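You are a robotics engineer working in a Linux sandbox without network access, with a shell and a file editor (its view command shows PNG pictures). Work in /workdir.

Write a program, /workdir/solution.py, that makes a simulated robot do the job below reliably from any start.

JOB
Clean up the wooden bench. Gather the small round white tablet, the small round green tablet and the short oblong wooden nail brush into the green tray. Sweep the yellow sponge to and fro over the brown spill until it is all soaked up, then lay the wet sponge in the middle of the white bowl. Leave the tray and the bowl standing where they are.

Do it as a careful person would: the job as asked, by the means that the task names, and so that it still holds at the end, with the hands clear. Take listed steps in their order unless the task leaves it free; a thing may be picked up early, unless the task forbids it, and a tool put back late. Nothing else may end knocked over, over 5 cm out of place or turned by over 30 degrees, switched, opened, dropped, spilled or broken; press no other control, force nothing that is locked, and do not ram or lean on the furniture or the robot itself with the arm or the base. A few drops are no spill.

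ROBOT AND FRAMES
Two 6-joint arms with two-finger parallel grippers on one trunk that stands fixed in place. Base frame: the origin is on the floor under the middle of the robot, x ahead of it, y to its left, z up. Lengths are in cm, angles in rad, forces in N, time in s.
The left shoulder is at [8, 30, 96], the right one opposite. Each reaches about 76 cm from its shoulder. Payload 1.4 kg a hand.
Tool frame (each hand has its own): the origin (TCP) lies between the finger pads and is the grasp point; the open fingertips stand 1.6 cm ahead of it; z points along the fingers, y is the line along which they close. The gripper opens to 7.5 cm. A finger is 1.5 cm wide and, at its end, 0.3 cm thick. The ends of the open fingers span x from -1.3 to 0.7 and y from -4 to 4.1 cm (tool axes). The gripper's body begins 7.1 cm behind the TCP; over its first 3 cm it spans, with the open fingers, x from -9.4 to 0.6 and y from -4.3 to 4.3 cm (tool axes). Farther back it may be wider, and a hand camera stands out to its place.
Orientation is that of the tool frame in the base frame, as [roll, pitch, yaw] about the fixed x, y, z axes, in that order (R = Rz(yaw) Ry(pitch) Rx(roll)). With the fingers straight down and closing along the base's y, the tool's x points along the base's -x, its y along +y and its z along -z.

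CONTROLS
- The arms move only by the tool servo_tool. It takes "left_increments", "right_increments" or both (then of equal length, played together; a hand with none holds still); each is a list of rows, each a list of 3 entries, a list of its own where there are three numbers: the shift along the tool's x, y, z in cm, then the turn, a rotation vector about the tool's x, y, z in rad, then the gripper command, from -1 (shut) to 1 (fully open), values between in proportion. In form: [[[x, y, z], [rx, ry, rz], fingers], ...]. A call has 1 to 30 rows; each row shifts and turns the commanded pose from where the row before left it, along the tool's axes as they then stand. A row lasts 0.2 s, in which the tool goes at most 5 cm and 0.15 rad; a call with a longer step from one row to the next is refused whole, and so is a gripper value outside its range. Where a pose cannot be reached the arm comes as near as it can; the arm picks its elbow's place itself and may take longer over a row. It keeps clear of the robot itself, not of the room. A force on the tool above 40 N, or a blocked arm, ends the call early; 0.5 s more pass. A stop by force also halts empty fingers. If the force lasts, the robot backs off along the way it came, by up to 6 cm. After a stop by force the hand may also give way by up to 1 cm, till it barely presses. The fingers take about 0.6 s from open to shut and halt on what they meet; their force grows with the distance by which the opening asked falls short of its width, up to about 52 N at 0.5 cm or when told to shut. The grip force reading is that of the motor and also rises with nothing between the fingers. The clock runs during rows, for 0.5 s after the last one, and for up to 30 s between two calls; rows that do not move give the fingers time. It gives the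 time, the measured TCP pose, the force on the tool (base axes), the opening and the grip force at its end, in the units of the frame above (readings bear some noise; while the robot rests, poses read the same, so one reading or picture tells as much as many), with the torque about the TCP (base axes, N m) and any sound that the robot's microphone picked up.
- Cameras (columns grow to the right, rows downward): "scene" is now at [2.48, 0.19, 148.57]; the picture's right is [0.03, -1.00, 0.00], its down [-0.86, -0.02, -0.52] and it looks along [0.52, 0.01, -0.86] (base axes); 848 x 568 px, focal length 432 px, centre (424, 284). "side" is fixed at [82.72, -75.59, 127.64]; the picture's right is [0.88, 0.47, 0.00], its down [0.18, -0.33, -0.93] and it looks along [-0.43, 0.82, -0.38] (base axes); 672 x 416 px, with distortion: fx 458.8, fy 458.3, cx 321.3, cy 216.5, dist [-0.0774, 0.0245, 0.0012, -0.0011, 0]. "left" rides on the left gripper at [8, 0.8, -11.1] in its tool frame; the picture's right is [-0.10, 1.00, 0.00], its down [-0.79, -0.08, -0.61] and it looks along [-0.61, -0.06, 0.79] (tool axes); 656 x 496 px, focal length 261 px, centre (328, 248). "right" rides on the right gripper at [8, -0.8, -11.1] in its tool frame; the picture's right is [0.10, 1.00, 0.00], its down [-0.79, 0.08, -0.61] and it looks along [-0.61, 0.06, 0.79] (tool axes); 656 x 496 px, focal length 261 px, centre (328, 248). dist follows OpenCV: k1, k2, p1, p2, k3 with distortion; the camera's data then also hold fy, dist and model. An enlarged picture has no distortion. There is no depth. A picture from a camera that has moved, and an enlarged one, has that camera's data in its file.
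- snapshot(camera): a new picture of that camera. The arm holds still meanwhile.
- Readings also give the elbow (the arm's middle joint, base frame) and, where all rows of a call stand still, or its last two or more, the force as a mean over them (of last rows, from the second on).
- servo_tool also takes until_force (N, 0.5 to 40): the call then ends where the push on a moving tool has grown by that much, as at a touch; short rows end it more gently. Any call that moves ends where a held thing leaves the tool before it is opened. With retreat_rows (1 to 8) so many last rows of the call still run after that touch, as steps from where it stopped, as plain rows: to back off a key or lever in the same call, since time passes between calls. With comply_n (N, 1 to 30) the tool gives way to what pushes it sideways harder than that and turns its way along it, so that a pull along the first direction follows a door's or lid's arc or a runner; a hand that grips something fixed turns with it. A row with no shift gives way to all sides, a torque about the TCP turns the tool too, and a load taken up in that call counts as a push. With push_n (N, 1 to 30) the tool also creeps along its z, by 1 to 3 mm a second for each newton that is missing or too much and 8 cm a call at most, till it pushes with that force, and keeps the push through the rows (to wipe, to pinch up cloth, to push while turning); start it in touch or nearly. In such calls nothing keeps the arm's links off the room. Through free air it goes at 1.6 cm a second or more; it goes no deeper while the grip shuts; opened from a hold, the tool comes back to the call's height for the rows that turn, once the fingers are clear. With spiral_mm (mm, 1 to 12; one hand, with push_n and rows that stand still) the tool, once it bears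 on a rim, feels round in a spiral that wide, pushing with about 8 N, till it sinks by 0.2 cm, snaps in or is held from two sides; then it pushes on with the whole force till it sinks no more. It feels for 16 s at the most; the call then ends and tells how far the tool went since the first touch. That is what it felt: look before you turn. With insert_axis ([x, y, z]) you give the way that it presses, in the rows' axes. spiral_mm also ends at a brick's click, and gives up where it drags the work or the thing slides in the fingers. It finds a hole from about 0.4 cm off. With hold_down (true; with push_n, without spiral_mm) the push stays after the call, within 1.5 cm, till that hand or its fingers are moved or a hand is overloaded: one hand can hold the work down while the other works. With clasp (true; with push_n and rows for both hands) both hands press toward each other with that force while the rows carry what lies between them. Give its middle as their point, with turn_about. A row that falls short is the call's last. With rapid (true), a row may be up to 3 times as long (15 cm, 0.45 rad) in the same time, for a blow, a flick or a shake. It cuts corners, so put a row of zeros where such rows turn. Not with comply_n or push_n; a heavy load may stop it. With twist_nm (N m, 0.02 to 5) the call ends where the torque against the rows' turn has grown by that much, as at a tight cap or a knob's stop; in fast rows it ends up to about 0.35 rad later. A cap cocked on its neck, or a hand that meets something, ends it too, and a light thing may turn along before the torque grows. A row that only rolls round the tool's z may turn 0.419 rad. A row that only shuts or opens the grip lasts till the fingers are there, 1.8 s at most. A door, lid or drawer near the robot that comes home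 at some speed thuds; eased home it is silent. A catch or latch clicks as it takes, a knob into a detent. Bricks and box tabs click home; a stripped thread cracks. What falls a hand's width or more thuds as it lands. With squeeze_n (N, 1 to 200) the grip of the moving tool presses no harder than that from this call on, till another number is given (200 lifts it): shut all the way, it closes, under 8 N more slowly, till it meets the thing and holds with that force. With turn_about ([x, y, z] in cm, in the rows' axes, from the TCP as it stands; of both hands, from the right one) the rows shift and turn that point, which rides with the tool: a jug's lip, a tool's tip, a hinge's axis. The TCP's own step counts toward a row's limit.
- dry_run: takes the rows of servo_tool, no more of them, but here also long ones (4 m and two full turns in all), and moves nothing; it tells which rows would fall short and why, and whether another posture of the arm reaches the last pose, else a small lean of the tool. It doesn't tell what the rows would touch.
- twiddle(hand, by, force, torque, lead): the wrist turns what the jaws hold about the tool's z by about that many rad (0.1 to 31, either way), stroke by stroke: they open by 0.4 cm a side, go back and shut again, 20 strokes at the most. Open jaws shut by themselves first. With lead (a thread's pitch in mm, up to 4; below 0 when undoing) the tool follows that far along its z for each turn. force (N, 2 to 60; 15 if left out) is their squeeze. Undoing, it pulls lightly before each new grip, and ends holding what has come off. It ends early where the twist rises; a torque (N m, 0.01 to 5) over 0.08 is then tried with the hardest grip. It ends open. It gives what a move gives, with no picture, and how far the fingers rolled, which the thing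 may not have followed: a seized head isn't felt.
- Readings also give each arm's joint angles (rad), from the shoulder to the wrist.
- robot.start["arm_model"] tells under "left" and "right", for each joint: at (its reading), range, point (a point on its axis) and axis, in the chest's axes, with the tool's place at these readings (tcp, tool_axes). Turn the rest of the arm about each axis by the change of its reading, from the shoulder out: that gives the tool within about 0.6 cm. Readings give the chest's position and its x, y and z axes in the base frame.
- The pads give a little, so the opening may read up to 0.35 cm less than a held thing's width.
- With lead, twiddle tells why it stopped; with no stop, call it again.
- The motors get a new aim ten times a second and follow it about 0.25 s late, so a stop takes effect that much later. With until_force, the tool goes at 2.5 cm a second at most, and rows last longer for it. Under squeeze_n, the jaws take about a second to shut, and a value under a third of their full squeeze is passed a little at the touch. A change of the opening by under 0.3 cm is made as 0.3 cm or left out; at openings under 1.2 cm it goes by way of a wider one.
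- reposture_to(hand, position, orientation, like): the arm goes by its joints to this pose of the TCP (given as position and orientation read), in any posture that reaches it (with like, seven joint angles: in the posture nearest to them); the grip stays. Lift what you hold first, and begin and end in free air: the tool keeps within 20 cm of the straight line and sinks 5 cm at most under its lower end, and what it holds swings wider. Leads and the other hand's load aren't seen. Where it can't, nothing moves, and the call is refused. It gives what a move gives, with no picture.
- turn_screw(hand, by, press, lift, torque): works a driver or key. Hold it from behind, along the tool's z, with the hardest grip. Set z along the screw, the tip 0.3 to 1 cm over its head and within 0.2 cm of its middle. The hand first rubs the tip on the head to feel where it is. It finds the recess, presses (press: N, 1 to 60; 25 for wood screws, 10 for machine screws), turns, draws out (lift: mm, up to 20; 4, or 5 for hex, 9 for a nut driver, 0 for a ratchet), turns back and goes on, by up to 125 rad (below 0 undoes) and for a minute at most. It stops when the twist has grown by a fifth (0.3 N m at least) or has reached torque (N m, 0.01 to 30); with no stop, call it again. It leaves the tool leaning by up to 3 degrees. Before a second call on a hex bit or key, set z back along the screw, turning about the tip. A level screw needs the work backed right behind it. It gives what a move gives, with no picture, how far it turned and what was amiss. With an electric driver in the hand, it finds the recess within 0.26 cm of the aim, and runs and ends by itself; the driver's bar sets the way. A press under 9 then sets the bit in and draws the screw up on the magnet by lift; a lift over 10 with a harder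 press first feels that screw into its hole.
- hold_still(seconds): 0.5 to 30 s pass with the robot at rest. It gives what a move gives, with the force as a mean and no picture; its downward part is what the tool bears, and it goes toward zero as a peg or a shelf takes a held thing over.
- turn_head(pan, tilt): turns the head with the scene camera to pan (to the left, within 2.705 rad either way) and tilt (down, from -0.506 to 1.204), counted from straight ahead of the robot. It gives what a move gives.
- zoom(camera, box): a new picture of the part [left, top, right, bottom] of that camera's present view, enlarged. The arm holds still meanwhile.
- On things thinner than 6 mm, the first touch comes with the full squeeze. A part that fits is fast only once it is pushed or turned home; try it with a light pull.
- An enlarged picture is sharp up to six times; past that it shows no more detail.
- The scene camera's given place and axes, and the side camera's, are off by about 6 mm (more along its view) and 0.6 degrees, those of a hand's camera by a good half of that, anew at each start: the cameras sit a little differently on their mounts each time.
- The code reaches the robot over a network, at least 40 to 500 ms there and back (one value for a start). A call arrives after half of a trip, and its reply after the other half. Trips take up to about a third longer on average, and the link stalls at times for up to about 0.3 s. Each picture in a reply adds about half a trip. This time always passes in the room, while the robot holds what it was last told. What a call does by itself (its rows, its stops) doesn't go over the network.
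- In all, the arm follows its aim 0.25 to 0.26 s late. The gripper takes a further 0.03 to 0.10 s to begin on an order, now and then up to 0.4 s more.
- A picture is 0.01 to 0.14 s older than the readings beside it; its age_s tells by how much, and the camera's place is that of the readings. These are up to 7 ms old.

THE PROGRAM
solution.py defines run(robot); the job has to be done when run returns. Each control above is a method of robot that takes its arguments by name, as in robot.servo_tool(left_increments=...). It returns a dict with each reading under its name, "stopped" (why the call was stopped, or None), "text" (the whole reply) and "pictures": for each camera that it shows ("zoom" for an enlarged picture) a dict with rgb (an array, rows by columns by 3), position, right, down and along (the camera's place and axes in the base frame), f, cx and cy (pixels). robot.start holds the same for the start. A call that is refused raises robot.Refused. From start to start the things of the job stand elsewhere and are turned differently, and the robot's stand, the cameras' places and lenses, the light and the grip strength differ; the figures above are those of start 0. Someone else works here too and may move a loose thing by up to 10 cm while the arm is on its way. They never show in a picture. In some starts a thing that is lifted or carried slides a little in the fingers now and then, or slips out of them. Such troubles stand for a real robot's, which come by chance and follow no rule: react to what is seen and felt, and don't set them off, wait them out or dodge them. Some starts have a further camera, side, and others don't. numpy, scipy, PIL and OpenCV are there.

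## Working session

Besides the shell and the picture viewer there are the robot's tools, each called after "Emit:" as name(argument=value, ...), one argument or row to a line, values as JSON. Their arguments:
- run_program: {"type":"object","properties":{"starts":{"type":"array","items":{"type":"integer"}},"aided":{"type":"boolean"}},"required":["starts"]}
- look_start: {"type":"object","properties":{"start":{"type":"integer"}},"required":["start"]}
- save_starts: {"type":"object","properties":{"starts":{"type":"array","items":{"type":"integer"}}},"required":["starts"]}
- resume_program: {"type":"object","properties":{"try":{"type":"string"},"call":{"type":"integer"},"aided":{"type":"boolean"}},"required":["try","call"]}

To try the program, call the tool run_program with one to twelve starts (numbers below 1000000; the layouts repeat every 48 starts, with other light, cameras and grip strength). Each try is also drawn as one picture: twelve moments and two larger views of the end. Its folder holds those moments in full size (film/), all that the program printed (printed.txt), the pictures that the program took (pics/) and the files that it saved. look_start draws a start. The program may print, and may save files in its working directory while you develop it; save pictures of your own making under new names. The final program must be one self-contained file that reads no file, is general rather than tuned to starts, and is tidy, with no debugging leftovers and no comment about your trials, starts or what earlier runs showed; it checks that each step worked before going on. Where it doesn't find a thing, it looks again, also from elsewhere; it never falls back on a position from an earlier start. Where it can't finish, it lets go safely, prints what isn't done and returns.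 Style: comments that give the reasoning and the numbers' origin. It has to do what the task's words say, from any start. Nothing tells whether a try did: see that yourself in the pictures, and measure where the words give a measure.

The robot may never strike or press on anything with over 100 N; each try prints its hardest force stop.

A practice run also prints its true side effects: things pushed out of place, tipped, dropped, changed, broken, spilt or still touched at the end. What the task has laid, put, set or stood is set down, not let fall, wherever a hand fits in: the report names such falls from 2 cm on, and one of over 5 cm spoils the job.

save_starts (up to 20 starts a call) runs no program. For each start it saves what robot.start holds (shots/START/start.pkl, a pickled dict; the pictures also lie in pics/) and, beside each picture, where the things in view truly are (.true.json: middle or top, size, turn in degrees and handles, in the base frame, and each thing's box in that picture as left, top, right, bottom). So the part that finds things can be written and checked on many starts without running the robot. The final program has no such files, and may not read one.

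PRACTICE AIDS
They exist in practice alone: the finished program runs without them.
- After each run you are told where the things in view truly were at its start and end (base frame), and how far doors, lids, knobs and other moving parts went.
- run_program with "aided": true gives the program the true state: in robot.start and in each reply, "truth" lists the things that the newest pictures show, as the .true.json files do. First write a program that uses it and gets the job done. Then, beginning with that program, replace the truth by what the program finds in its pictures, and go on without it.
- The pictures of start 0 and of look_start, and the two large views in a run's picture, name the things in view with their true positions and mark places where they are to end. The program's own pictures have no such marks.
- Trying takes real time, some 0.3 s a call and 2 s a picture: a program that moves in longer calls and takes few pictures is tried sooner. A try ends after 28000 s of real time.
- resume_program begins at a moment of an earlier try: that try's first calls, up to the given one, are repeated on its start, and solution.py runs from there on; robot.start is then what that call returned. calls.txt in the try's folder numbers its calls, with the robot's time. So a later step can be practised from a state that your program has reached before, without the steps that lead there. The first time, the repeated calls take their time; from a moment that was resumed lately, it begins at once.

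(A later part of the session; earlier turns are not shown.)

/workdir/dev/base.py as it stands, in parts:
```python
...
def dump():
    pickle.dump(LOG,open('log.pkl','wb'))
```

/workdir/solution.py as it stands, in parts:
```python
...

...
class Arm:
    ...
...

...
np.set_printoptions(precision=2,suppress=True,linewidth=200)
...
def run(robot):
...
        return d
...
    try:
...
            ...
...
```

View /workdir/dev/a.png

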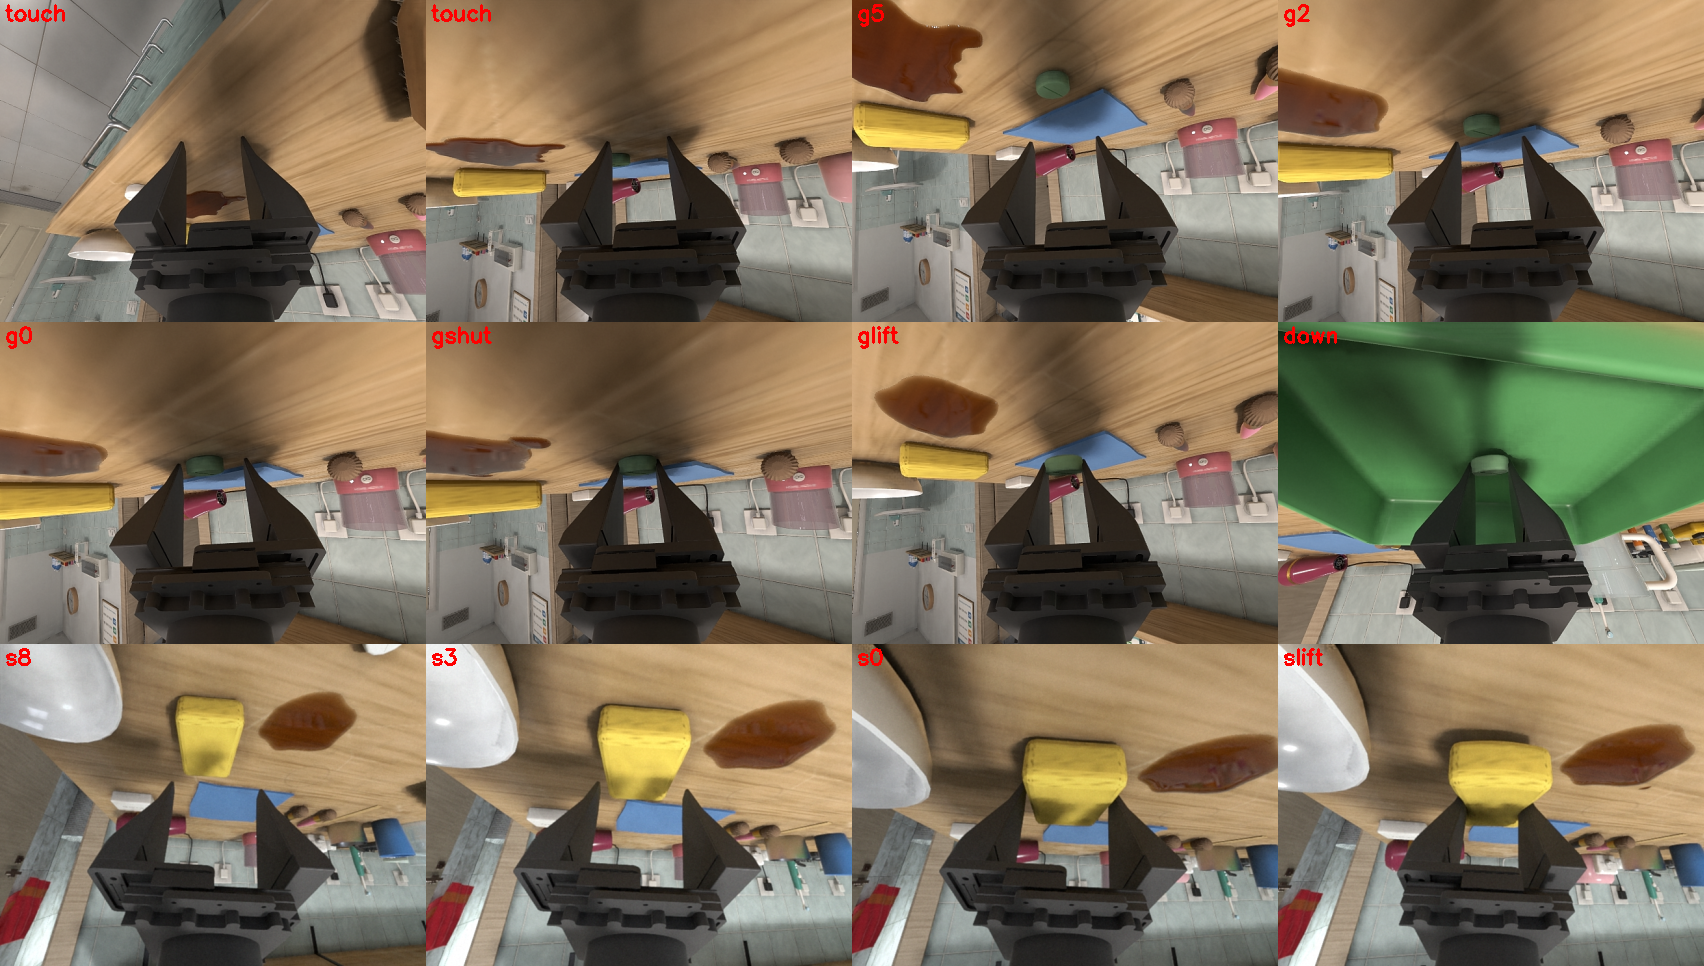

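View /workdir/dev/b.png

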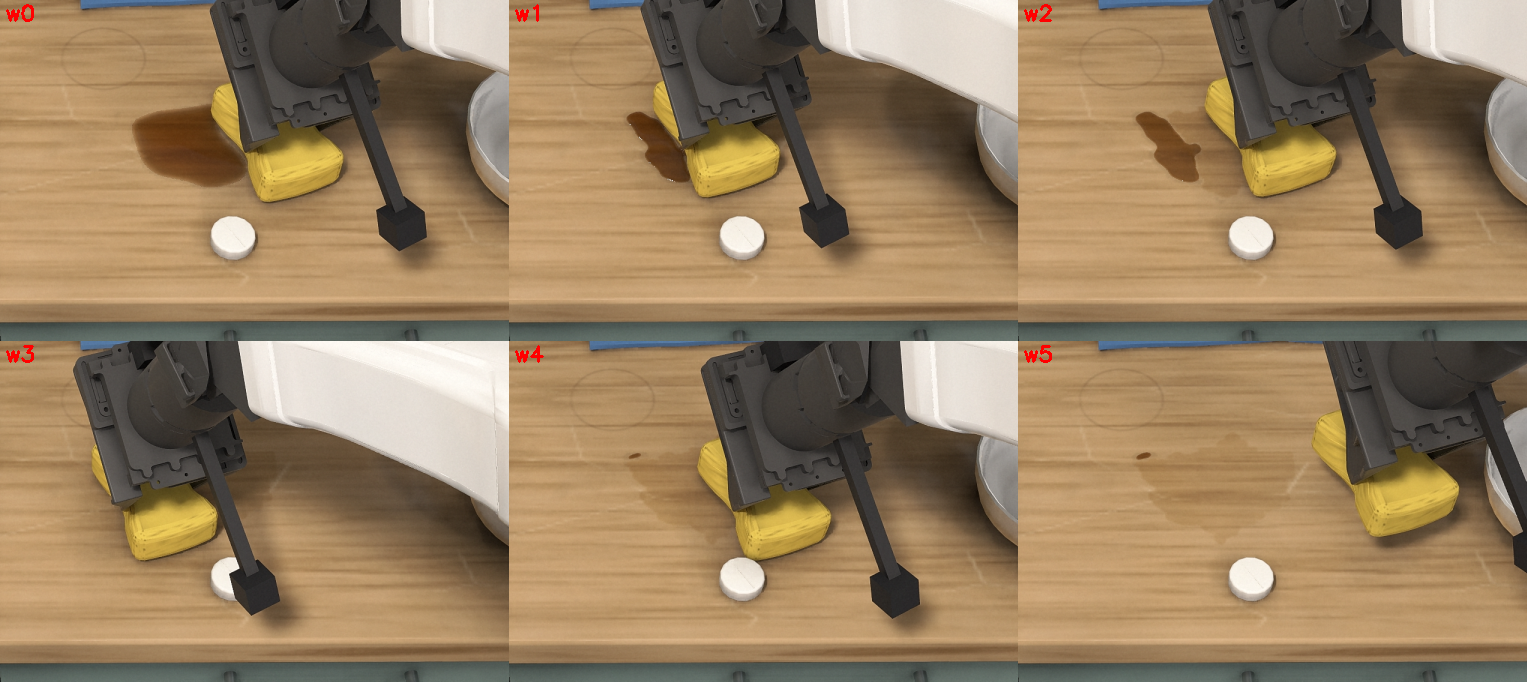

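```bash
cd /workdir; df -h . | tail -1; mkdir -p src; cat > src/a_head.py <<'E'
"""Clean up the bench: tablets and nail brush into the tray, wipe the spill, sponge into the bowl.

The head camera finds the things to about a centimetre. The arms' readings are
off by millimetres and several degrees, so each grasp is aimed with the hand's
own camera, close up and relative to the fingertips. Heights are settled by
touch. Lengths are in cm, in the base frame unless said otherwise.
"""
from dataclasses import dataclass, replace

import cv2
import numpy as np
from scipy import ndimage
from scipy.spatial.transform import Rotation

BENCH_Z = 86.0                  # height of the bench top
TRAY_FLOOR = 0.4                # thickness of the tray's floor and walls, and of the bowl's floor
FULL_OPENING = 7.5
PINCH = np.array([0.0, 0.0, 1.0])   # tool frame: between the pads, 0.6 short of the fingertips
UP = np.array([0.0, 0.0, 1.0])

WHITE, GREEN, BRUSH = "white tablet", "green tablet", "nail brush"
SPONGE, TRAY, BOWL = "sponge", "tray", "bowl"
LITTER = (WHITE, GREEN, BRUSH)


class Trouble(Exception):
    """A step did not work out; the caller clears the hand, looks again and retries."""


def turn_z(degrees):
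    """Rotation matrices about the vertical."""
    return Rotation.from_rotvec(np.multiply.outer(np.radians(degrees), UP)).as_matrix()


def grid(*axes):
    """All combinations of the given values, one per row."""
    return np.stack(np.meshgrid(*axes, indexing="ij"), -1).reshape(-1, len(axes))


def ramp(x, zero, one):
    """0 at `zero`, 1 at `one`, linear between and clipped beyond."""
    return np.clip((x - zero) / (one - zero), 0.0, 1.0)


# ---------------------------------------------------------------- the things

def rounded_hull(length, width, corner, layers):
    """Points on a body with a rounded rectangular plan; a layer is (height, inset)."""
    angle = np.radians(np.arange(5, 360, 10))
    ring = np.c_[np.cos(angle), np.sin(angle)]
    core = np.sign(ring) * [length / 2 - corner, width / 2 - corner]
    return np.vstack([np.c_[core + ring * (corner - inset), np.full(len(ring), height)]
                      for height, inset in layers])


@dataclass(frozen=True)
class Shape:
    size: tuple         # length, width, height
    corner: float       # corner radius in plan
    layers: tuple       # profile of the part that has the thing's colour

    @property
    def round(self):
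        return self.size[0] == self.size[1]

    @property
    def hull(self):
        return rounded_hull(self.size[0], self.size[1], self.corner, self.layers)


# The things' measures. The brush's wooden back starts above its bristles.
TABLET = Shape((3.0, 3.0, 1.2), 1.5, ((0.0, 0.1), (0.1, 0.0), (1.1, 0.0), (1.2, 0.1)))
SHAPES = {
    WHITE: TABLET,
    GREEN: TABLET,
    BRUSH: Shape((9.5, 3.6, 3.4), 1.1, ((1.5, 0.3), (1.9, 0.0), (2.9, 0.0), (3.4, 0.4))),
    SPONGE: Shape((9.5, 6.0, 3.4), 0.6, ((0.0, 0.4), (0.4, 0.0), (3.0, 0.0), (3.4, 0.4))),
    TRAY: Shape((26.0, 20.0, 6.0), 1.5, ((0.0, 0.3), (6.0, 0.0))),
    BOWL: Shape((14.0, 14.0, 4.6), 7.0, ((0.0, 3.2), (1.0, 1.8), (2.5, 0.7), (4.6, 0.0))),
}


@dataclass(frozen=True)
class Thing:
    kind: str
    foot: np.ndarray    # middle of its underside
    yaw: float = 0.0    # of its long side, degrees
    match: float = 1.0  # how well its outline agreed with the picture, 0 to 1

    @property
    def shape(self):
        return SHAPES[self.kind]

    def hull(self):
        return self.foot + self.shape.hull @ turn_z(self.yaw).T

    def local(self, points):
        return (points - self.foot) @ turn_z(self.yaw)

    def beyond(self, points):
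        """How far points lie outside the thing's plan (negative inside)."""
        size, corner = self.shape.size, self.shape.corner
        q = np.abs(self.local(points)[..., :2]) - (np.array(size[:2]) / 2 - corner)
        return np.linalg.norm(np.maximum(q, 0), axis=-1) + np.minimum(q.max(-1), 0) - corner

    def distance(self, points):
        """From points to the thing; of the tray only the walls count."""
        aside = self.beyond(points)
        if self.kind == TRAY:
            aside = np.abs(aside + TRAY_FLOOR / 2) - TRAY_FLOOR / 2
        above = points[..., 2] - self.foot[2] - self.shape.size[2]
        return (np.hypot(np.maximum(aside, 0), np.maximum(above, 0))
                + np.minimum(np.maximum(aside, above), 0))

    def covers(self, other):
        """Whether the other thing's middle lies within this one's rim."""
        return bool(self.beyond(other.foot) < -0.5)


E
cat > src/c_arm.py <<'E'
# ------------------------------------------------------------------ the arms

def attitude(heading, lean, cant=0.0):
    """Tool axes from angles in degrees.

    At (0, 0, 0) the fingers point down, close along y, and the camera is on the
    robot's side. `heading` turns that about the vertical, `lean` swings the
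    fingertips away from the camera's side, `cant` tilts the line of closing.
    """
    angles = np.stack(np.broadcast_arrays(heading, np.negative(lean), cant), -1)
    return Rotation.from_euler("ZYX", angles, degrees=True).as_matrix() @ np.diag([-1.0, 1.0, -1.0])


class Kinematics:
    """Closed-form model of one arm, for the pinch point, built from the robot's own arm model.

    The arm is a base yaw, three parallel pitch joints, and a swing and a roll
    whose axes meet in a wrist point that lies in the arm's plane.
    """

    def __init__(self, model, chest):
        real = [i for i, axis in enumerate(model["axis"]) if np.linalg.norm(axis) > 0.5]
        self.at = np.array(model["at"])[real]
        self.limits = np.array(model["range"])[real]
        self.points = p = np.array(model["point"])[real] + chest
        axes = np.array(model["axis"])[real]
        self.axes = axes / np.linalg.norm(axes, axis=1, keepdims=True)
        self.tool = Rotation.from_matrix(np.array(model["tool_axes"]).T).as_matrix()
        self.pinch = np.array(model["tcp"]) + chest + self.tool @ PINCH
        wrist = p[5] + self.axes[5] * ((p[4] - p[5]) @ self.axes[5])
        self.wrist = self.tool.T @ (wrist - self.pinch)
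        self.base = p[0, :2]
        self.shoulder = np.linalg.norm(p[1, :2] - self.base)
        self.links = [np.linalg.norm(v) for v in (p[2] - p[1], p[3] - p[2], wrist - p[3])]
        # Each joint's sense and zero follow from nudging it in the forward model.
        rest = self._geometric(self.pinch, self.tool)[0]
        nudged = self._geometric(*self.forward(self.at + 0.05 * np.eye(6)))[0]
        self.sense = np.sign(np.diag(nudged) - rest)
        self.zero = self.at - self.sense * rest

    def forward(self, joints):
        """Poses for rows of joint angles."""
        turn, shift = np.eye(3), np.zeros(3)
        for point, axis, angle in zip(self.points, self.axes, (joints - self.at).T):
            step = Rotation.from_rotvec(np.outer(angle, axis)).as_matrix()
            shift = shift + (turn @ (point - step @ point)[..., None])[..., 0]
            turn = turn @ step
        return turn @ self.pinch + shift, turn @ self.tool

    def _geometric(self, point, axes):
        upper, fore, hand = self.links
        wrist = point + axes @ self.wrist
        dx, dy = wrist[..., 0] - self.base[0], wrist[..., 1] - self.base[1]
        yaw = np.arctan2(dy, dx)
        c, s = np.cos(yaw), np.sin(yaw)
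        x, z = axes[..., 0], axes[..., 2]
        pitch = np.arctan2(c * z[..., 0] + s * z[..., 1], -z[..., 2])
        swing = np.arcsin(np.clip(c * z[..., 1] - s * z[..., 0], -1, 1))
        unrolled = np.stack([-c * np.cos(pitch), -s * np.cos(pitch), -np.sin(pitch)], -1)
        roll = np.arctan2((np.cross(unrolled, x) * z).sum(-1), (unrolled * x).sum(-1))
        out = np.hypot(dx, dy) - self.shoulder - hand * np.sin(pitch)
        up = wrist[..., 2] - self.points[1, 2] + hand * np.cos(pitch)
        span = np.hypot(out, up)
        bend = np.arccos(np.clip((span**2 - upper**2 - fore**2) / (2 * upper * fore), -1, 1))
        rise = np.arctan2(up, out) + np.arctan2(fore * np.sin(bend), upper + fore * np.cos(bend))
        angles = [yaw, rise, bend, pitch - rise + bend - np.pi / 2, swing, roll]
        return np.stack(angles, -1), upper + fore - span

    def inverse(self, point, axes):
        return self.zero + self.sense * self._geometric(point, axes)[0]

    def margin(self, point, axes):
        """Reach to spare in cm; a joint's room counts 15 cm a radian, the hand's length."""
        angles, slack = self._geometric(point, axes)
        joints = self.zero + self.sense * angles
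        room = np.minimum(joints - self.limits[:, 0], self.limits[:, 1] - joints).min(-1)
        return np.minimum(slack, 15 * room)

    def bearing(self, point):
        """Direction from the arm's base to points, degrees."""
        return np.degrees(np.arctan2(point[..., 1] - self.base[1], point[..., 0] - self.base[0]))

    def eased(self, point, axes):
        """The axes, leaned outward as little as it takes to reach the point.

        The reach shrinks with height, and leaning the hand makes up for it.
        """
        across = turn_z(self.bearing(point + axes @ self.wrist)) @ [0.0, -1.0, 0.0]
        extra = np.radians(np.arange(0, 40, 0.5))
        options = Rotation.from_rotvec(np.outer(extra, across)).as_matrix() @ axes
        return options[np.argmax(np.minimum(self.margin(point, options), 0.35) - 0.01 * extra)]


def hand_spheres(opening):
    """The hand as spheres (x, y, z, radius) about the pinch point, from the gripper's measures."""
    spheres = [(8.7, 0, -12, 1.7), (4.5, 0, -12, 1.0),              # camera and its stalk
               (-4.4, 0, -9, 4.5), (-4.4, 0, -14, 3.3), (-8.3, 0, -18, 4.0)]    # body and wrist
    for side in (-1, 1):
        spheres += [(x, side * (opening / 2 + y), z, radius) for x, y, z, radius in (
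            (-0.1, 0.1, 1.0, 0.5), (-0.8, 0.3, -1.3, 1.0), (-0.6, 0.6, -3.8, 1.2),
            (-3.3, 0.6, -3.8, 1.4), (-0.8, 1.0, -6.5, 1.5), (-7.0, 1.0, -6.5, 2.2))]
    spheres = np.array(spheres, float)
    return spheres[:, :3] - PINCH, spheres[:, 3]


def crowding(points, axes, opening, obstacles):
    """By how much the hand, at these poses, lacks the room it should have (0: it has it).

    A part needs 0.7 cm plus a tenth of its distance from the fingertips, since
    the hand's true attitude is off by up to 6 degrees.
    """
    centres, radii = hand_spheres(opening)
    lever = np.linalg.norm(centres[:, [0, 2]], axis=1)
    placed = points[:, None] + centres @ axes.transpose(0, 2, 1)
    room = np.where(lever > 6, placed[..., 2] - BENCH_Z, np.inf)    # the fingers may touch down
    for thing in obstacles:
        room = np.minimum(room, thing.distance(placed))
    return np.maximum(0.7 + 0.1 * lever + radii - room, 0).max(1)


class Arm:
    """One arm. It keeps the commanded pose (`aim`) apart from the measured one.

    Joint friction lets the hand trail its aim by a centimetre or more, against
    the last direction of travel, and a centimetre of aim beyond a contact
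    presses with only about 5 N.
    """

    def __init__(self, robot, side):
        self.robot, self.side = robot, side
        self.outward = 1 if side == "left" else -1
        self.model = Kinematics(robot.start["arm_model"][side], np.array(robot.start["chest position"]))
        self._read(robot.start)
        self.aim, self.aim_axes = self.point, self.axes
        self.grip = 1.0
        self.mount_errors = []

    def _read(self, reply):
        self.axes = Rotation.from_euler("xyz", reply[self.side + "_orientation"]).as_matrix()
        self.point = np.array(reply[self.side + "_position"]) + self.axes @ PINCH
        self.opening = reply[self.side + "_gripper_width"]

    @property
    def lag(self):
        return self.point - self.aim

    def _play(self, points, axes, **options):
        """Send one row per pose. A call that ends early leaves the aim where the hand is."""
        for first in range(0, len(points), 30):
            rows = []
            for point, turned in zip(points[first:first + 30], axes[first:first + 30]):
                shift = (point - turned @ PINCH) - (self.aim - self.aim_axes @ PINCH)
                turn = Rotation.from_matrix(self.aim_axes.T @ turned).as_rotvec()
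                rows.append([(self.aim_axes.T @ shift).tolist(), turn.tolist(), self.grip])
                self.aim, self.aim_axes = point, turned
            reply = self.robot.servo_tool(**{self.side + "_increments": rows}, **options)
            self._read(reply)
            if reply["stopped"] or np.linalg.norm(self.lag) > 5:
                self.aim, self.aim_axes = self.point, self.axes
                raise Trouble(f"the {self.side} arm stopped short ({reply['stopped']})")

    def follow(self, points, axes, step=3.0):
        """Move along a finely sampled path at up to `step` cm a row, starting and ending gently."""
        points, axes = np.vstack([self.aim, points]), np.concatenate([[self.aim_axes], axes])
        turns = Rotation.from_matrix(axes[:-1].transpose(0, 2, 1) @ axes[1:]).as_rotvec()
        shifts = np.diff(points, axis=0)
        # A row may turn 0.15 rad; 0.13 leaves room for rounding.
        effort = np.maximum(np.linalg.norm(shifts, axis=1) / step, np.linalg.norm(turns, axis=1) / 0.13)
        along = np.r_[0, np.cumsum(effort + 1e-9)]
        count = int(np.ceil(along[-1])) + 1
        pace = np.r_[0.5, np.ones(count - 2), 0.5]
        at = np.interp(np.cumsum(pace) / pace.sum() * along[-1], along, np.arange(len(along)))
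        index = np.minimum(at.astype(int), len(shifts) - 1)
        part = (at - index)[:, None]
        self._play(points[index] + part * shifts[index],
                   axes[index] @ Rotation.from_rotvec(part * turns[index]).as_matrix())

    def slide(self, point, axes=None, step=2.5):
        """Move the aim in a straight line, leaning only as far as the reach demands."""
        axes = self.aim_axes if axes is None else axes
        part = np.linspace(0, 1, 9)[1:, None]
        points = self.aim + part * (point - self.aim)
        turn = Rotation.from_matrix(self.aim_axes.T @ axes).as_rotvec()
        turned = self.aim_axes @ Rotation.from_rotvec(part * turn).as_matrix()
        self.follow(points, np.array([self.model.eased(*pose) for pose in zip(points, turned)]), step)

    def settle(self, point, axes=None, within=0.2, step=2.0):
        """Bring the measured pinch point to a place, by aiming off against the lag.

        Coming from above it stops a little high rather than low, as a reversal
        would first have to cross the joints' dead band.
        """
        self.slide(np.r_[point[:2] - 0.5 * self.lag[:2], point[2]], axes, step)
        for _ in range(4):
            miss = point - self.point
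            if np.linalg.norm(miss[:2]) < within and abs(miss[2]) < 2 * within:
                return
            if abs(miss[2]) < within:
                miss[2] = 0
            self.slide(self.aim + miss, axes, step)

    def rise(self, height, axes=None):
        """Go straight up until the hand really is that high."""
        for _ in range(2):
            if self.point[2] < height - 0.3:
                ahead = max(-self.lag[2], 0.8)      # going up, the hand trails at least this much
                self.slide(np.r_[self.aim[:2], height + ahead], axes)

    def travel(self, point, axes, floor):
        """Swing to a pose by the joints, which is always in reach, with the hand above `floor`."""
        start = self.model.inverse(self.aim, self.aim_axes)
        end = self.model.inverse(point, self.model.eased(point, axes))
        part = np.linspace(0, 1, 41)[:, None]
        centres, radii = hand_spheres(self.opening)
        for hump in np.arange(0, 0.4, 0.02):        # raise the shoulder mid-way where the path sags
            joints = start + part * (end - start)
            joints[:, 1] += self.model.sense[1] * hump * np.sin(np.pi * part[:, 0])
            points, turned = self.model.forward(joints)
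            lowest = (points[:, 2:] + turned[:, 2] @ centres.T - radii).min(1)
            if lowest.min() > min(floor, lowest[0], lowest[-1]) - 0.2:
                break
        self.follow(points[1:], turned[1:], step=3.5)

    def touch_down(self, height, axes=None, deeper=1.6):
        """Lower until something holds the hand up, expected with the pinch point at `height`.

        The force reading is mostly joint friction, so contact is told by the
        hand falling further behind its aim than it did in free air.
        """
        free = max(self.lag[2], 0.0)
        for target in np.arange(height - 0.6, height - deeper - 0.7, -0.5):
            self.slide(np.r_[self.aim[:2], target - free], axes, step=0.8)
            pressed = self.lag[2] - free
            if pressed > 0.55:
                self.slide(self.aim + (pressed - 0.1) * UP, axes)     # rest on it, don't press
                return True
        return False

    def set_grip(self, opening, rows=4, **options):
        self.grip = float(np.clip(2 * opening / FULL_OPENING - 1, -1, 1))
        self._play([self.aim] * rows, [self.aim_axes] * rows, **options)

    def park(self):
        """Beside the robot, clear of the bench and out of the head camera's view of it."""
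        self.rise(CLEAR_Z)
        self.travel(np.array([18.0, 52.0 * self.outward, CLEAR_Z + 2]), attitude(60 * self.outward, 0),
                    CLEAR_Z)


E
cat > src/d_plan.py <<'E'
# ------------------------------------------------------------------ planning

CLEAR_Z = BENCH_Z + 9.0         # pinch height at which an empty hand clears the 6 cm tray


@dataclass(frozen=True)
class Hold:
    """How a kind of thing is gripped."""
    height: float       # of the pinch point over the thing's foot
    opening: float      # of the fingers on the way down: the thing's width and room to aim
    squeeze: float      # N
    widths: tuple       # openings that mean it is held; the pads give, the sponge squashes


TABLET_HOLD = Hold(0.8, 5.4, 20, (2.3, 3.5))
HOLDS = {
    WHITE: TABLET_HOLD,
    GREEN: TABLET_HOLD,
    BRUSH: Hold(1.9, 6.0, 25, (2.6, 4.4)),
    SPONGE: Hold(1.8, FULL_OPENING, 12, (1.5, 6.3)),
}


@dataclass(frozen=True)
class Plan:
    point: np.ndarray
    angles: np.ndarray      # heading, lean, cant
    cost: float
    crowding: float

    @property
    def axes(self):
        return attitude(*self.angles)


def best_pose(arm, points, angles, cost, opening, obstacles):
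    """The cheapest of the candidate poses once reach and room are counted, or None."""
    axes = attitude(*angles.T)
    # The aim lies up to a centimetre under the hand and the approach comes from above.
    margin = np.minimum(arm.model.margin(points - UP, axes), arm.model.margin(points + UP, axes))
    fits = np.flatnonzero(margin > 0.45)
    if not len(fits):
        return None
    points, angles, axes = points[fits], angles[fits], axes[fits]
    lack = crowding(points, axes, opening, obstacles)
    roll = arm.model.inverse(points, axes)[:, 5]
    cost = cost[fits] + 4 * lack + 0.6 * np.maximum(1.5 - margin[fits], 0) + 0.1 * roll**2
    best = np.argmin(cost)
    return Plan(points[best], angles[best], cost[best], lack[best])


def plan_grasp(arm, thing, obstacles, near=None):
    """Choose the attitude for gripping a thing across its width, as upright as the reach allows.

    With `near`, an earlier plan is only adjusted to a fresh sighting.
    """
    hold = HOLDS[thing.kind]
    headings = np.arange(-180, 180, 5) if thing.shape.round else [thing.yaw, thing.yaw + 180]
    angles = grid(headings, np.arange(-35, 53, 2.5), np.arange(-15, 16, 2.5))
    cost = (angles[:, 1] / 30) ** 2 + (angles[:, 2] / 7) ** 2
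    if near is not None:
        change = (angles - near.angles + 180) % 360 - 180
        cost = cost + (np.linalg.norm(change, axis=1) / 8) ** 2
    points = np.tile(np.r_[thing.foot[:2], BENCH_Z + hold.height], (len(angles), 1))
    return best_pose(arm, points, angles, cost, hold.opening, obstacles)


def plan_put(arm, kind, grasp, spots, spot_cost, obstacles):
    """Choose one of the spots (places for the thing's foot) and an attitude for setting it down.

    The lean of the grasp is kept where there is room, so the thing lands flat.
    """
    shape, hold = SHAPES[kind], HOLDS[kind]
    options = grid(np.arange(len(spots)), np.arange(-180, 180, 15), np.arange(-20, 46, 5))
    spot = options[:, 0].astype(int)
    angles = np.c_[options[:, 1:], np.full(len(options), grasp.angles[2])]
    # Off its level, the thing's lower end touches first and the rest drops that far.
    drop = shape.size[0] / 2 * np.abs(np.sin(np.radians(angles[:, 1] - grasp.angles[1])))
    cost = spot_cost[spot] + 2 * drop**2 + (angles[:, 1] / 40) ** 2
    # The thing itself, as discs along its length, wants 2 cm of free floor around it.
    half = (shape.size[0] - shape.size[1]) / 2 * turn_z(angles[:, 0])[..., 0]
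    discs = spots[spot] + np.multiply.outer([-1, 0, 1], half)
    for thing in obstacles:
        gap = thing.distance(discs).min(0) - shape.size[1] / 2
        cost = cost + 3 * np.maximum(2.0 - gap, 0)
    points = spots[spot] + (hold.height + drop)[:, None] * UP
    return best_pose(arm, points, angles, cost, shape.size[1] + 1.5, obstacles)


def tray_spots(tray, kind):
    """Places on the tray's floor: the tablets go toward its ends, the brush to the middle."""
    local = grid(np.arange(-7.5, 8, 1.5), np.arange(-4.5, 5, 1.5), [TRAY_FLOOR])
    along = np.abs(local[:, 0]) - (0 if kind == BRUSH else 6.5)
    spots = np.r_[tray.foot[:2], BENCH_Z] + local @ turn_z(tray.yaw).T
    return spots, (along**2 + local[:, 1] ** 2) / 30


E
cat > dev/e3.py <<'E'
import pickle
np.set_printoptions(precision=2,suppress=True,linewidth=200)
NAMES={'descaling tablet':WHITE,'toilet tablet':GREEN,'nail brush':BRUSH,'cleaning sponge':SPONGE,'peg tray':TRAY,'manicure bowl':BOWL}
def truth(d):
    out={}
    for t in d.get('truth',[]):
        if t['name'] in NAMES and 'centre' in t:
            k=NAMES[t['name']];c=np.array(t['centre'])
            yaw=t.get('yaw')
            if yaw is None:
                q=np.array(t['corners']); e=max([q[1]-q[0],q[2]-q[1]],key=np.linalg.norm); yaw=np.degrees(np.arctan2(e[1],e[0]))
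            out[k]=Thing(k,c-[0,0,SHAPES[k].size[2]/2],yaw)
    return out
META=[]
def run(robot):
    L,R=Arm(robot,'left'),Arm(robot,'right')
    def pic(tag,arm=None,box=None):
        d=robot.zoom(camera='scene',box=box) if box else robot.snapshot(camera=arm.side if arm else 'scene')
        META.append(dict(tag=tag,truth={k:(t.foot,t.yaw) for k,t in truth(d).items()},arm=arm and (arm.side,arm.point,arm.axes,arm.opening)))
        return d
    def st(tag,a): print(tag,a.side,'aim',a.aim,'lag',a.lag,'w',a.opening)
    try:
        L.park();R.park();robot.turn_head(pan=0.05,tilt=0.9)
        d=pic('wide'); T=truth(d); c=d['pictures']['scene']
        v=grid([32,72],[-32,28],[86])-c['position']; u=np.c_[v@c['right'],v@c['down']]/(v@c['along'])[:,None]*c['f']+[c['cx'],c['cy']]
        box=[int(x) for x in (*u.min(0),*u.max(0))]
        pic('mid',box=box)
        for k in (WHITE,BRUSH,GREEN,SPONGE):
            a=R if k==SPONGE else L
            if k==SPONGE: L.park(); pic('wide2')
            t=T[k]; obs=[o for n,o in T.items() if n!=k]; h=HOLDS[k]
            P=plan_grasp(a,t,obs); print(k,P)
            if P is None or P.crowding>1.2: continue
            if k==SPONGE: P=replace(P,angles=np.array([P.angles[0],30,0]))
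            a.grip=2*h.opening/7.5-1
            a.travel(np.r_[P.point[:2],CLEAR_Z],P.axes,CLEAR_Z); st('look',a)
            t=truth(pic('look '+k,a)).get(k,t); P=replace(P,point=np.r_[t.foot[:2],P.point[2]])
            a.settle(np.r_[P.point[:2],86+t.shape.size[2]+2],P.axes); st('low',a); pic('low '+k,a)
            if t.shape.round: print(a.touch_down(P.point[2],P.axes))
            else: a.settle(P.point,P.axes,step=1)
            st('down',a); print('  miss',a.point-P.point); pic('at '+k,a)
            a.set_grip(0,5,squeeze_n=h.squeeze); st('shut',a)
            z=a.point[2]
            if k==SPONGE:
                a.rise(94.5); pic('held '+k,a); b=T[BOWL]
                ax=attitude(a.model.bearing(b.foot),30)
                a.travel(np.r_[b.foot[:2],95],ax,94); pic('over bowl',a)
                a.settle(np.r_[b.foot[:2],91],ax); print(a.touch_down(z+1.2,ax)); st('put',a)
                a.set_grip(7.0);a.rise(CLEAR_Z);pic('left '+k,a); continue
            a.rise(CLEAR_Z+h.height); st('up',a); pic('held '+k,a)
            Q=plan_put(a,k,P,*tray_spots(T[TRAY],k),obs); print('put',Q)
            a.travel(np.r_[Q.point[:2],CLEAR_Z+h.height+.5],Q.axes,CLEAR_Z+h.height); st('over',a); pic('over tray',a)
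            a.settle(Q.point+1.5*UP,Q.axes,within=.4); print(a.touch_down(Q.point[2],Q.axes)); st('put',a)
            a.set_grip(a.opening+1.5); a.rise(CLEAR_Z); T.update(truth(pic('left '+k,a)))
        L.park();R.park();pic('wide3')
    except Trouble as e: print('TROUBLE',e)
    pickle.dump(META,open('meta.pkl','wb'))
E
cat src/a_head.py src/c_arm.py src/d_plan.py dev/e3.py > solution.py; python3 -c "import solution"
```

```text
/dev/vda        252G  1.6G   80G   2% /
```

Emit:
run_program(
  starts=[3],
  aided=true,
)

```text
start 3: the program ran to its end; ended at 144 s after 93 calls; force stops 0; side effects: none; picture: runs/004_start3/film.png
truly, at the start (base frame, cm): descaling tablet middle [42.2, -2.8, 86.6], turned 3.0 degrees; peg tray top [45.3, 34.5, 86.4], turned 166.0 degrees; toilet tablet middle [46.0, 16.6, 86.6], turned -137.0 degrees; nail brush middle [55.1, 8.9, 87.7], turned -143.0 degrees; cleaning sponge middle [52.0, -20.0, 87.7]; manicure bowl top [47.4, -35.5, 86.4], turned 108.0 degrees; peg tray middle [45.3, 34.5, 89.0], turned 166.0 degrees; manicure bowl middle [47.4, -35.5, 88.3], turned 108.0 degrees; wax spatula middle [70.0, 23.5, 86.1], turned -94.0 degrees; rinsing beaker middle [71.0, 38.0, 91.0], turned -90.0 degrees; blush brush middle [73.9, 15.6, 87.4], turned -85.0 degrees; wax pot middle [79.2, 34.4, 89.8], turned -110.0 degrees; measuring jug middle [69.6, 52.3, 92.0], turned -80.0 degrees; right bench top drawer middle [53.8, -18.0, 73.6], slid to 0.0 (shut 0.0, open 34.3); powder brush middle [74.0, 7.4, 87.4], turned -85.0 degrees; battery middle [75.0, 56.9, 88.5], turned -90.0 degrees
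truly, at the end (base frame, cm): descaling tablet middle [39.9, 35.9, 87.0], turned 55.0 degrees; peg tray top [45.3, 34.5, 86.4], turned 166.0 degrees; toilet tablet middle [50.9, 33.0, 87.0], turned -115.0 degrees; nail brush middle [45.1, 33.1, 88.1], turned 74.0 degrees; cleaning sponge middle [47.4, -35.6, 88.7]; manicure bowl top [47.4, -35.5, 86.4], turned 108.0 degrees; peg tray middle [45.3, 34.5, 89.0], turned 166.0 degrees; manicure bowl middle [47.4, -35.5, 88.3], turned 108.0 degrees
truly, parts that move: right bench top drawer slides from 0 (shut) to 343 (open) mm: 0 at the start, 0 to 0 on the way, 0 at the end; right bench second drawer slides from 0 (shut) to 343 (open) mm: 0 at the start, 0 to 0 on the way, 0 at the end; bench cupboard right door turns from 0 (shut) to 100 (open) degrees: 0 at the start, 0 to 0 on the way, 0 at the end; brush washer button button slides from 0 (shut) to 3 (open) mm: -0 at the start, -0 to -0 on the way, -0 at the end; hair dryer slide switch slides from 0 (shut) to 24 (open) mm: 0 at the start, 0 to 0 on the way, 0 at the end
0.07 0.02 0.39] w 5.4
  miss [0.03 0.01 0.11]
shut left aim [42.16 -2.81 86.52] lag [0.14 0.07 0.38] w 3.04
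up left aim [42.16 -2.81 96.6 ] lag [ 0.25  0.04 -0.77] w 3.04
put Plan(point=array([39.48, 35.95, 87.33]), angles=array([15.,  5.,  0.]), cost=np.float64(0.05876097559379935), crowding=np.float64(0.0))
over left aim [39.48 35.95 96.3 ] lag [ 0.11  0.12 -0.54] w 3.04
True
put left aim [39.42 35.89 86.75] lag [0.18 0.13 0.42] w 3.03
nail brush Plan(point=array([55.1,  8.9, 87.9]), angles=array([-143. ,  -12.5,    0. ]), cost=np.float64(0.5564485918078281), crowding=np.float64(0.0))
look left aim [55.1  8.9 95. ] lag [-0.02  0.28 -0.27] w 6.03
low left aim [55.11  8.76 91.4 ] lag [-0.04  0.16  0.37] w 6.03
down left aim [55.11  8.8  88.72] lag [-0.02  0.08 -0.48] w 6.03
  miss [-0.01 -0.02  0.34]
shut left aim [55.11  8.8  88.72] lag [-0.07  0.15 -0.03] w 3.55
up left aim [55.11  8.8  97.7 ] lag [ 0.   0.1 -1.1] w 3.55
put Plan(point=array([44.94, 33.04, 88.51]), angles=array([ 75., -10.,   0.]), cost=np.float64(0.4162087210450489), crowding=np.float64(0.020230039776439224))
over left aim [44.94 33.05 97.4 ] lag [ 0.12  0.08 -0.57] w 3.55
True
put left aim [44.88 33.01 87.82] lag [0.15 0.1  0.69] w 3.55
green tablet Plan(point=array([46. , 16.6, 86.8]), angles=array([-20.,   0.,   0.]), cost=np.float64(5.492149372757422e-05), crowding=np.float64(0.0))
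look left aim [46.  16.6 95. ] lag [-0.01 -0.06  0.21] w 5.35
low left aim [46.02 16.64 89.38] lag [-0.01 -0.08 -0.05] w 5.35
True
down left aim [46.02 16.64 86.69] lag [ 0.04 -0.03  0.29] w 5.35
  miss [0.06 0.01 0.18]
shut left aim [46.02 16.64 86.69] lag [0.09 0.04 0.32] w 3.06
up left aim [46.02 16.64 96.6 ] lag [ 0.1   0.15 -0.85] w 3.06
put Plan(point=array([51.12, 33.05, 87.46]), angles=array([ 0., 10.,  0.]), cost=np.float64(0.20694432716437766), crowding=np.float64(0.0))
over left aim [51.12 33.05 96.3 ] lag [-0.2   0.14  0.1 ] w 3.04
True
put left aim [51.22 32.98 87.53] lag [0.   0.1  0.13] w 3.04
sponge Plan(point=array([ 52. , -20. ,  87.8]), angles=array([9.87, 7.5 , 0.  ]), cost=np.float64(0.06265827907158306), crowding=np.float64(0.0))
look right aim [ 52. -20.  95.] lag [-0.55 -0.47  0.44] w 7.5
low right aim [ 52.03 -19.76  90.69] lag [ 0.07 -0.18  0.59] w 7.5
down right aim [ 51.94 -19.98  87.1 ] lag [0.18 0.05 0.63] w 7.5
  miss [ 0.12  0.06 -0.07]
shut right aim [ 51.94 -19.98  87.1 ] lag [0.25 0.02 0.55] w 4.24
True
put right aim [ 47.3  -35.67  87.85] lag [ 0.21 -0.01  0.5 ] w 3.98
```

```bash
cd /workdir; sed -i 's/^META=\[\]/META=[]\n_log=open("log.txt","w")\n_print=print\ndef print(*a): _print(*a,file=_log,flush=True)/' dev/e3.py; cat src/a_head.py src/c_arm.py src/d_plan.py dev/e3.py > solution.py
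```

```text
(no output)
```

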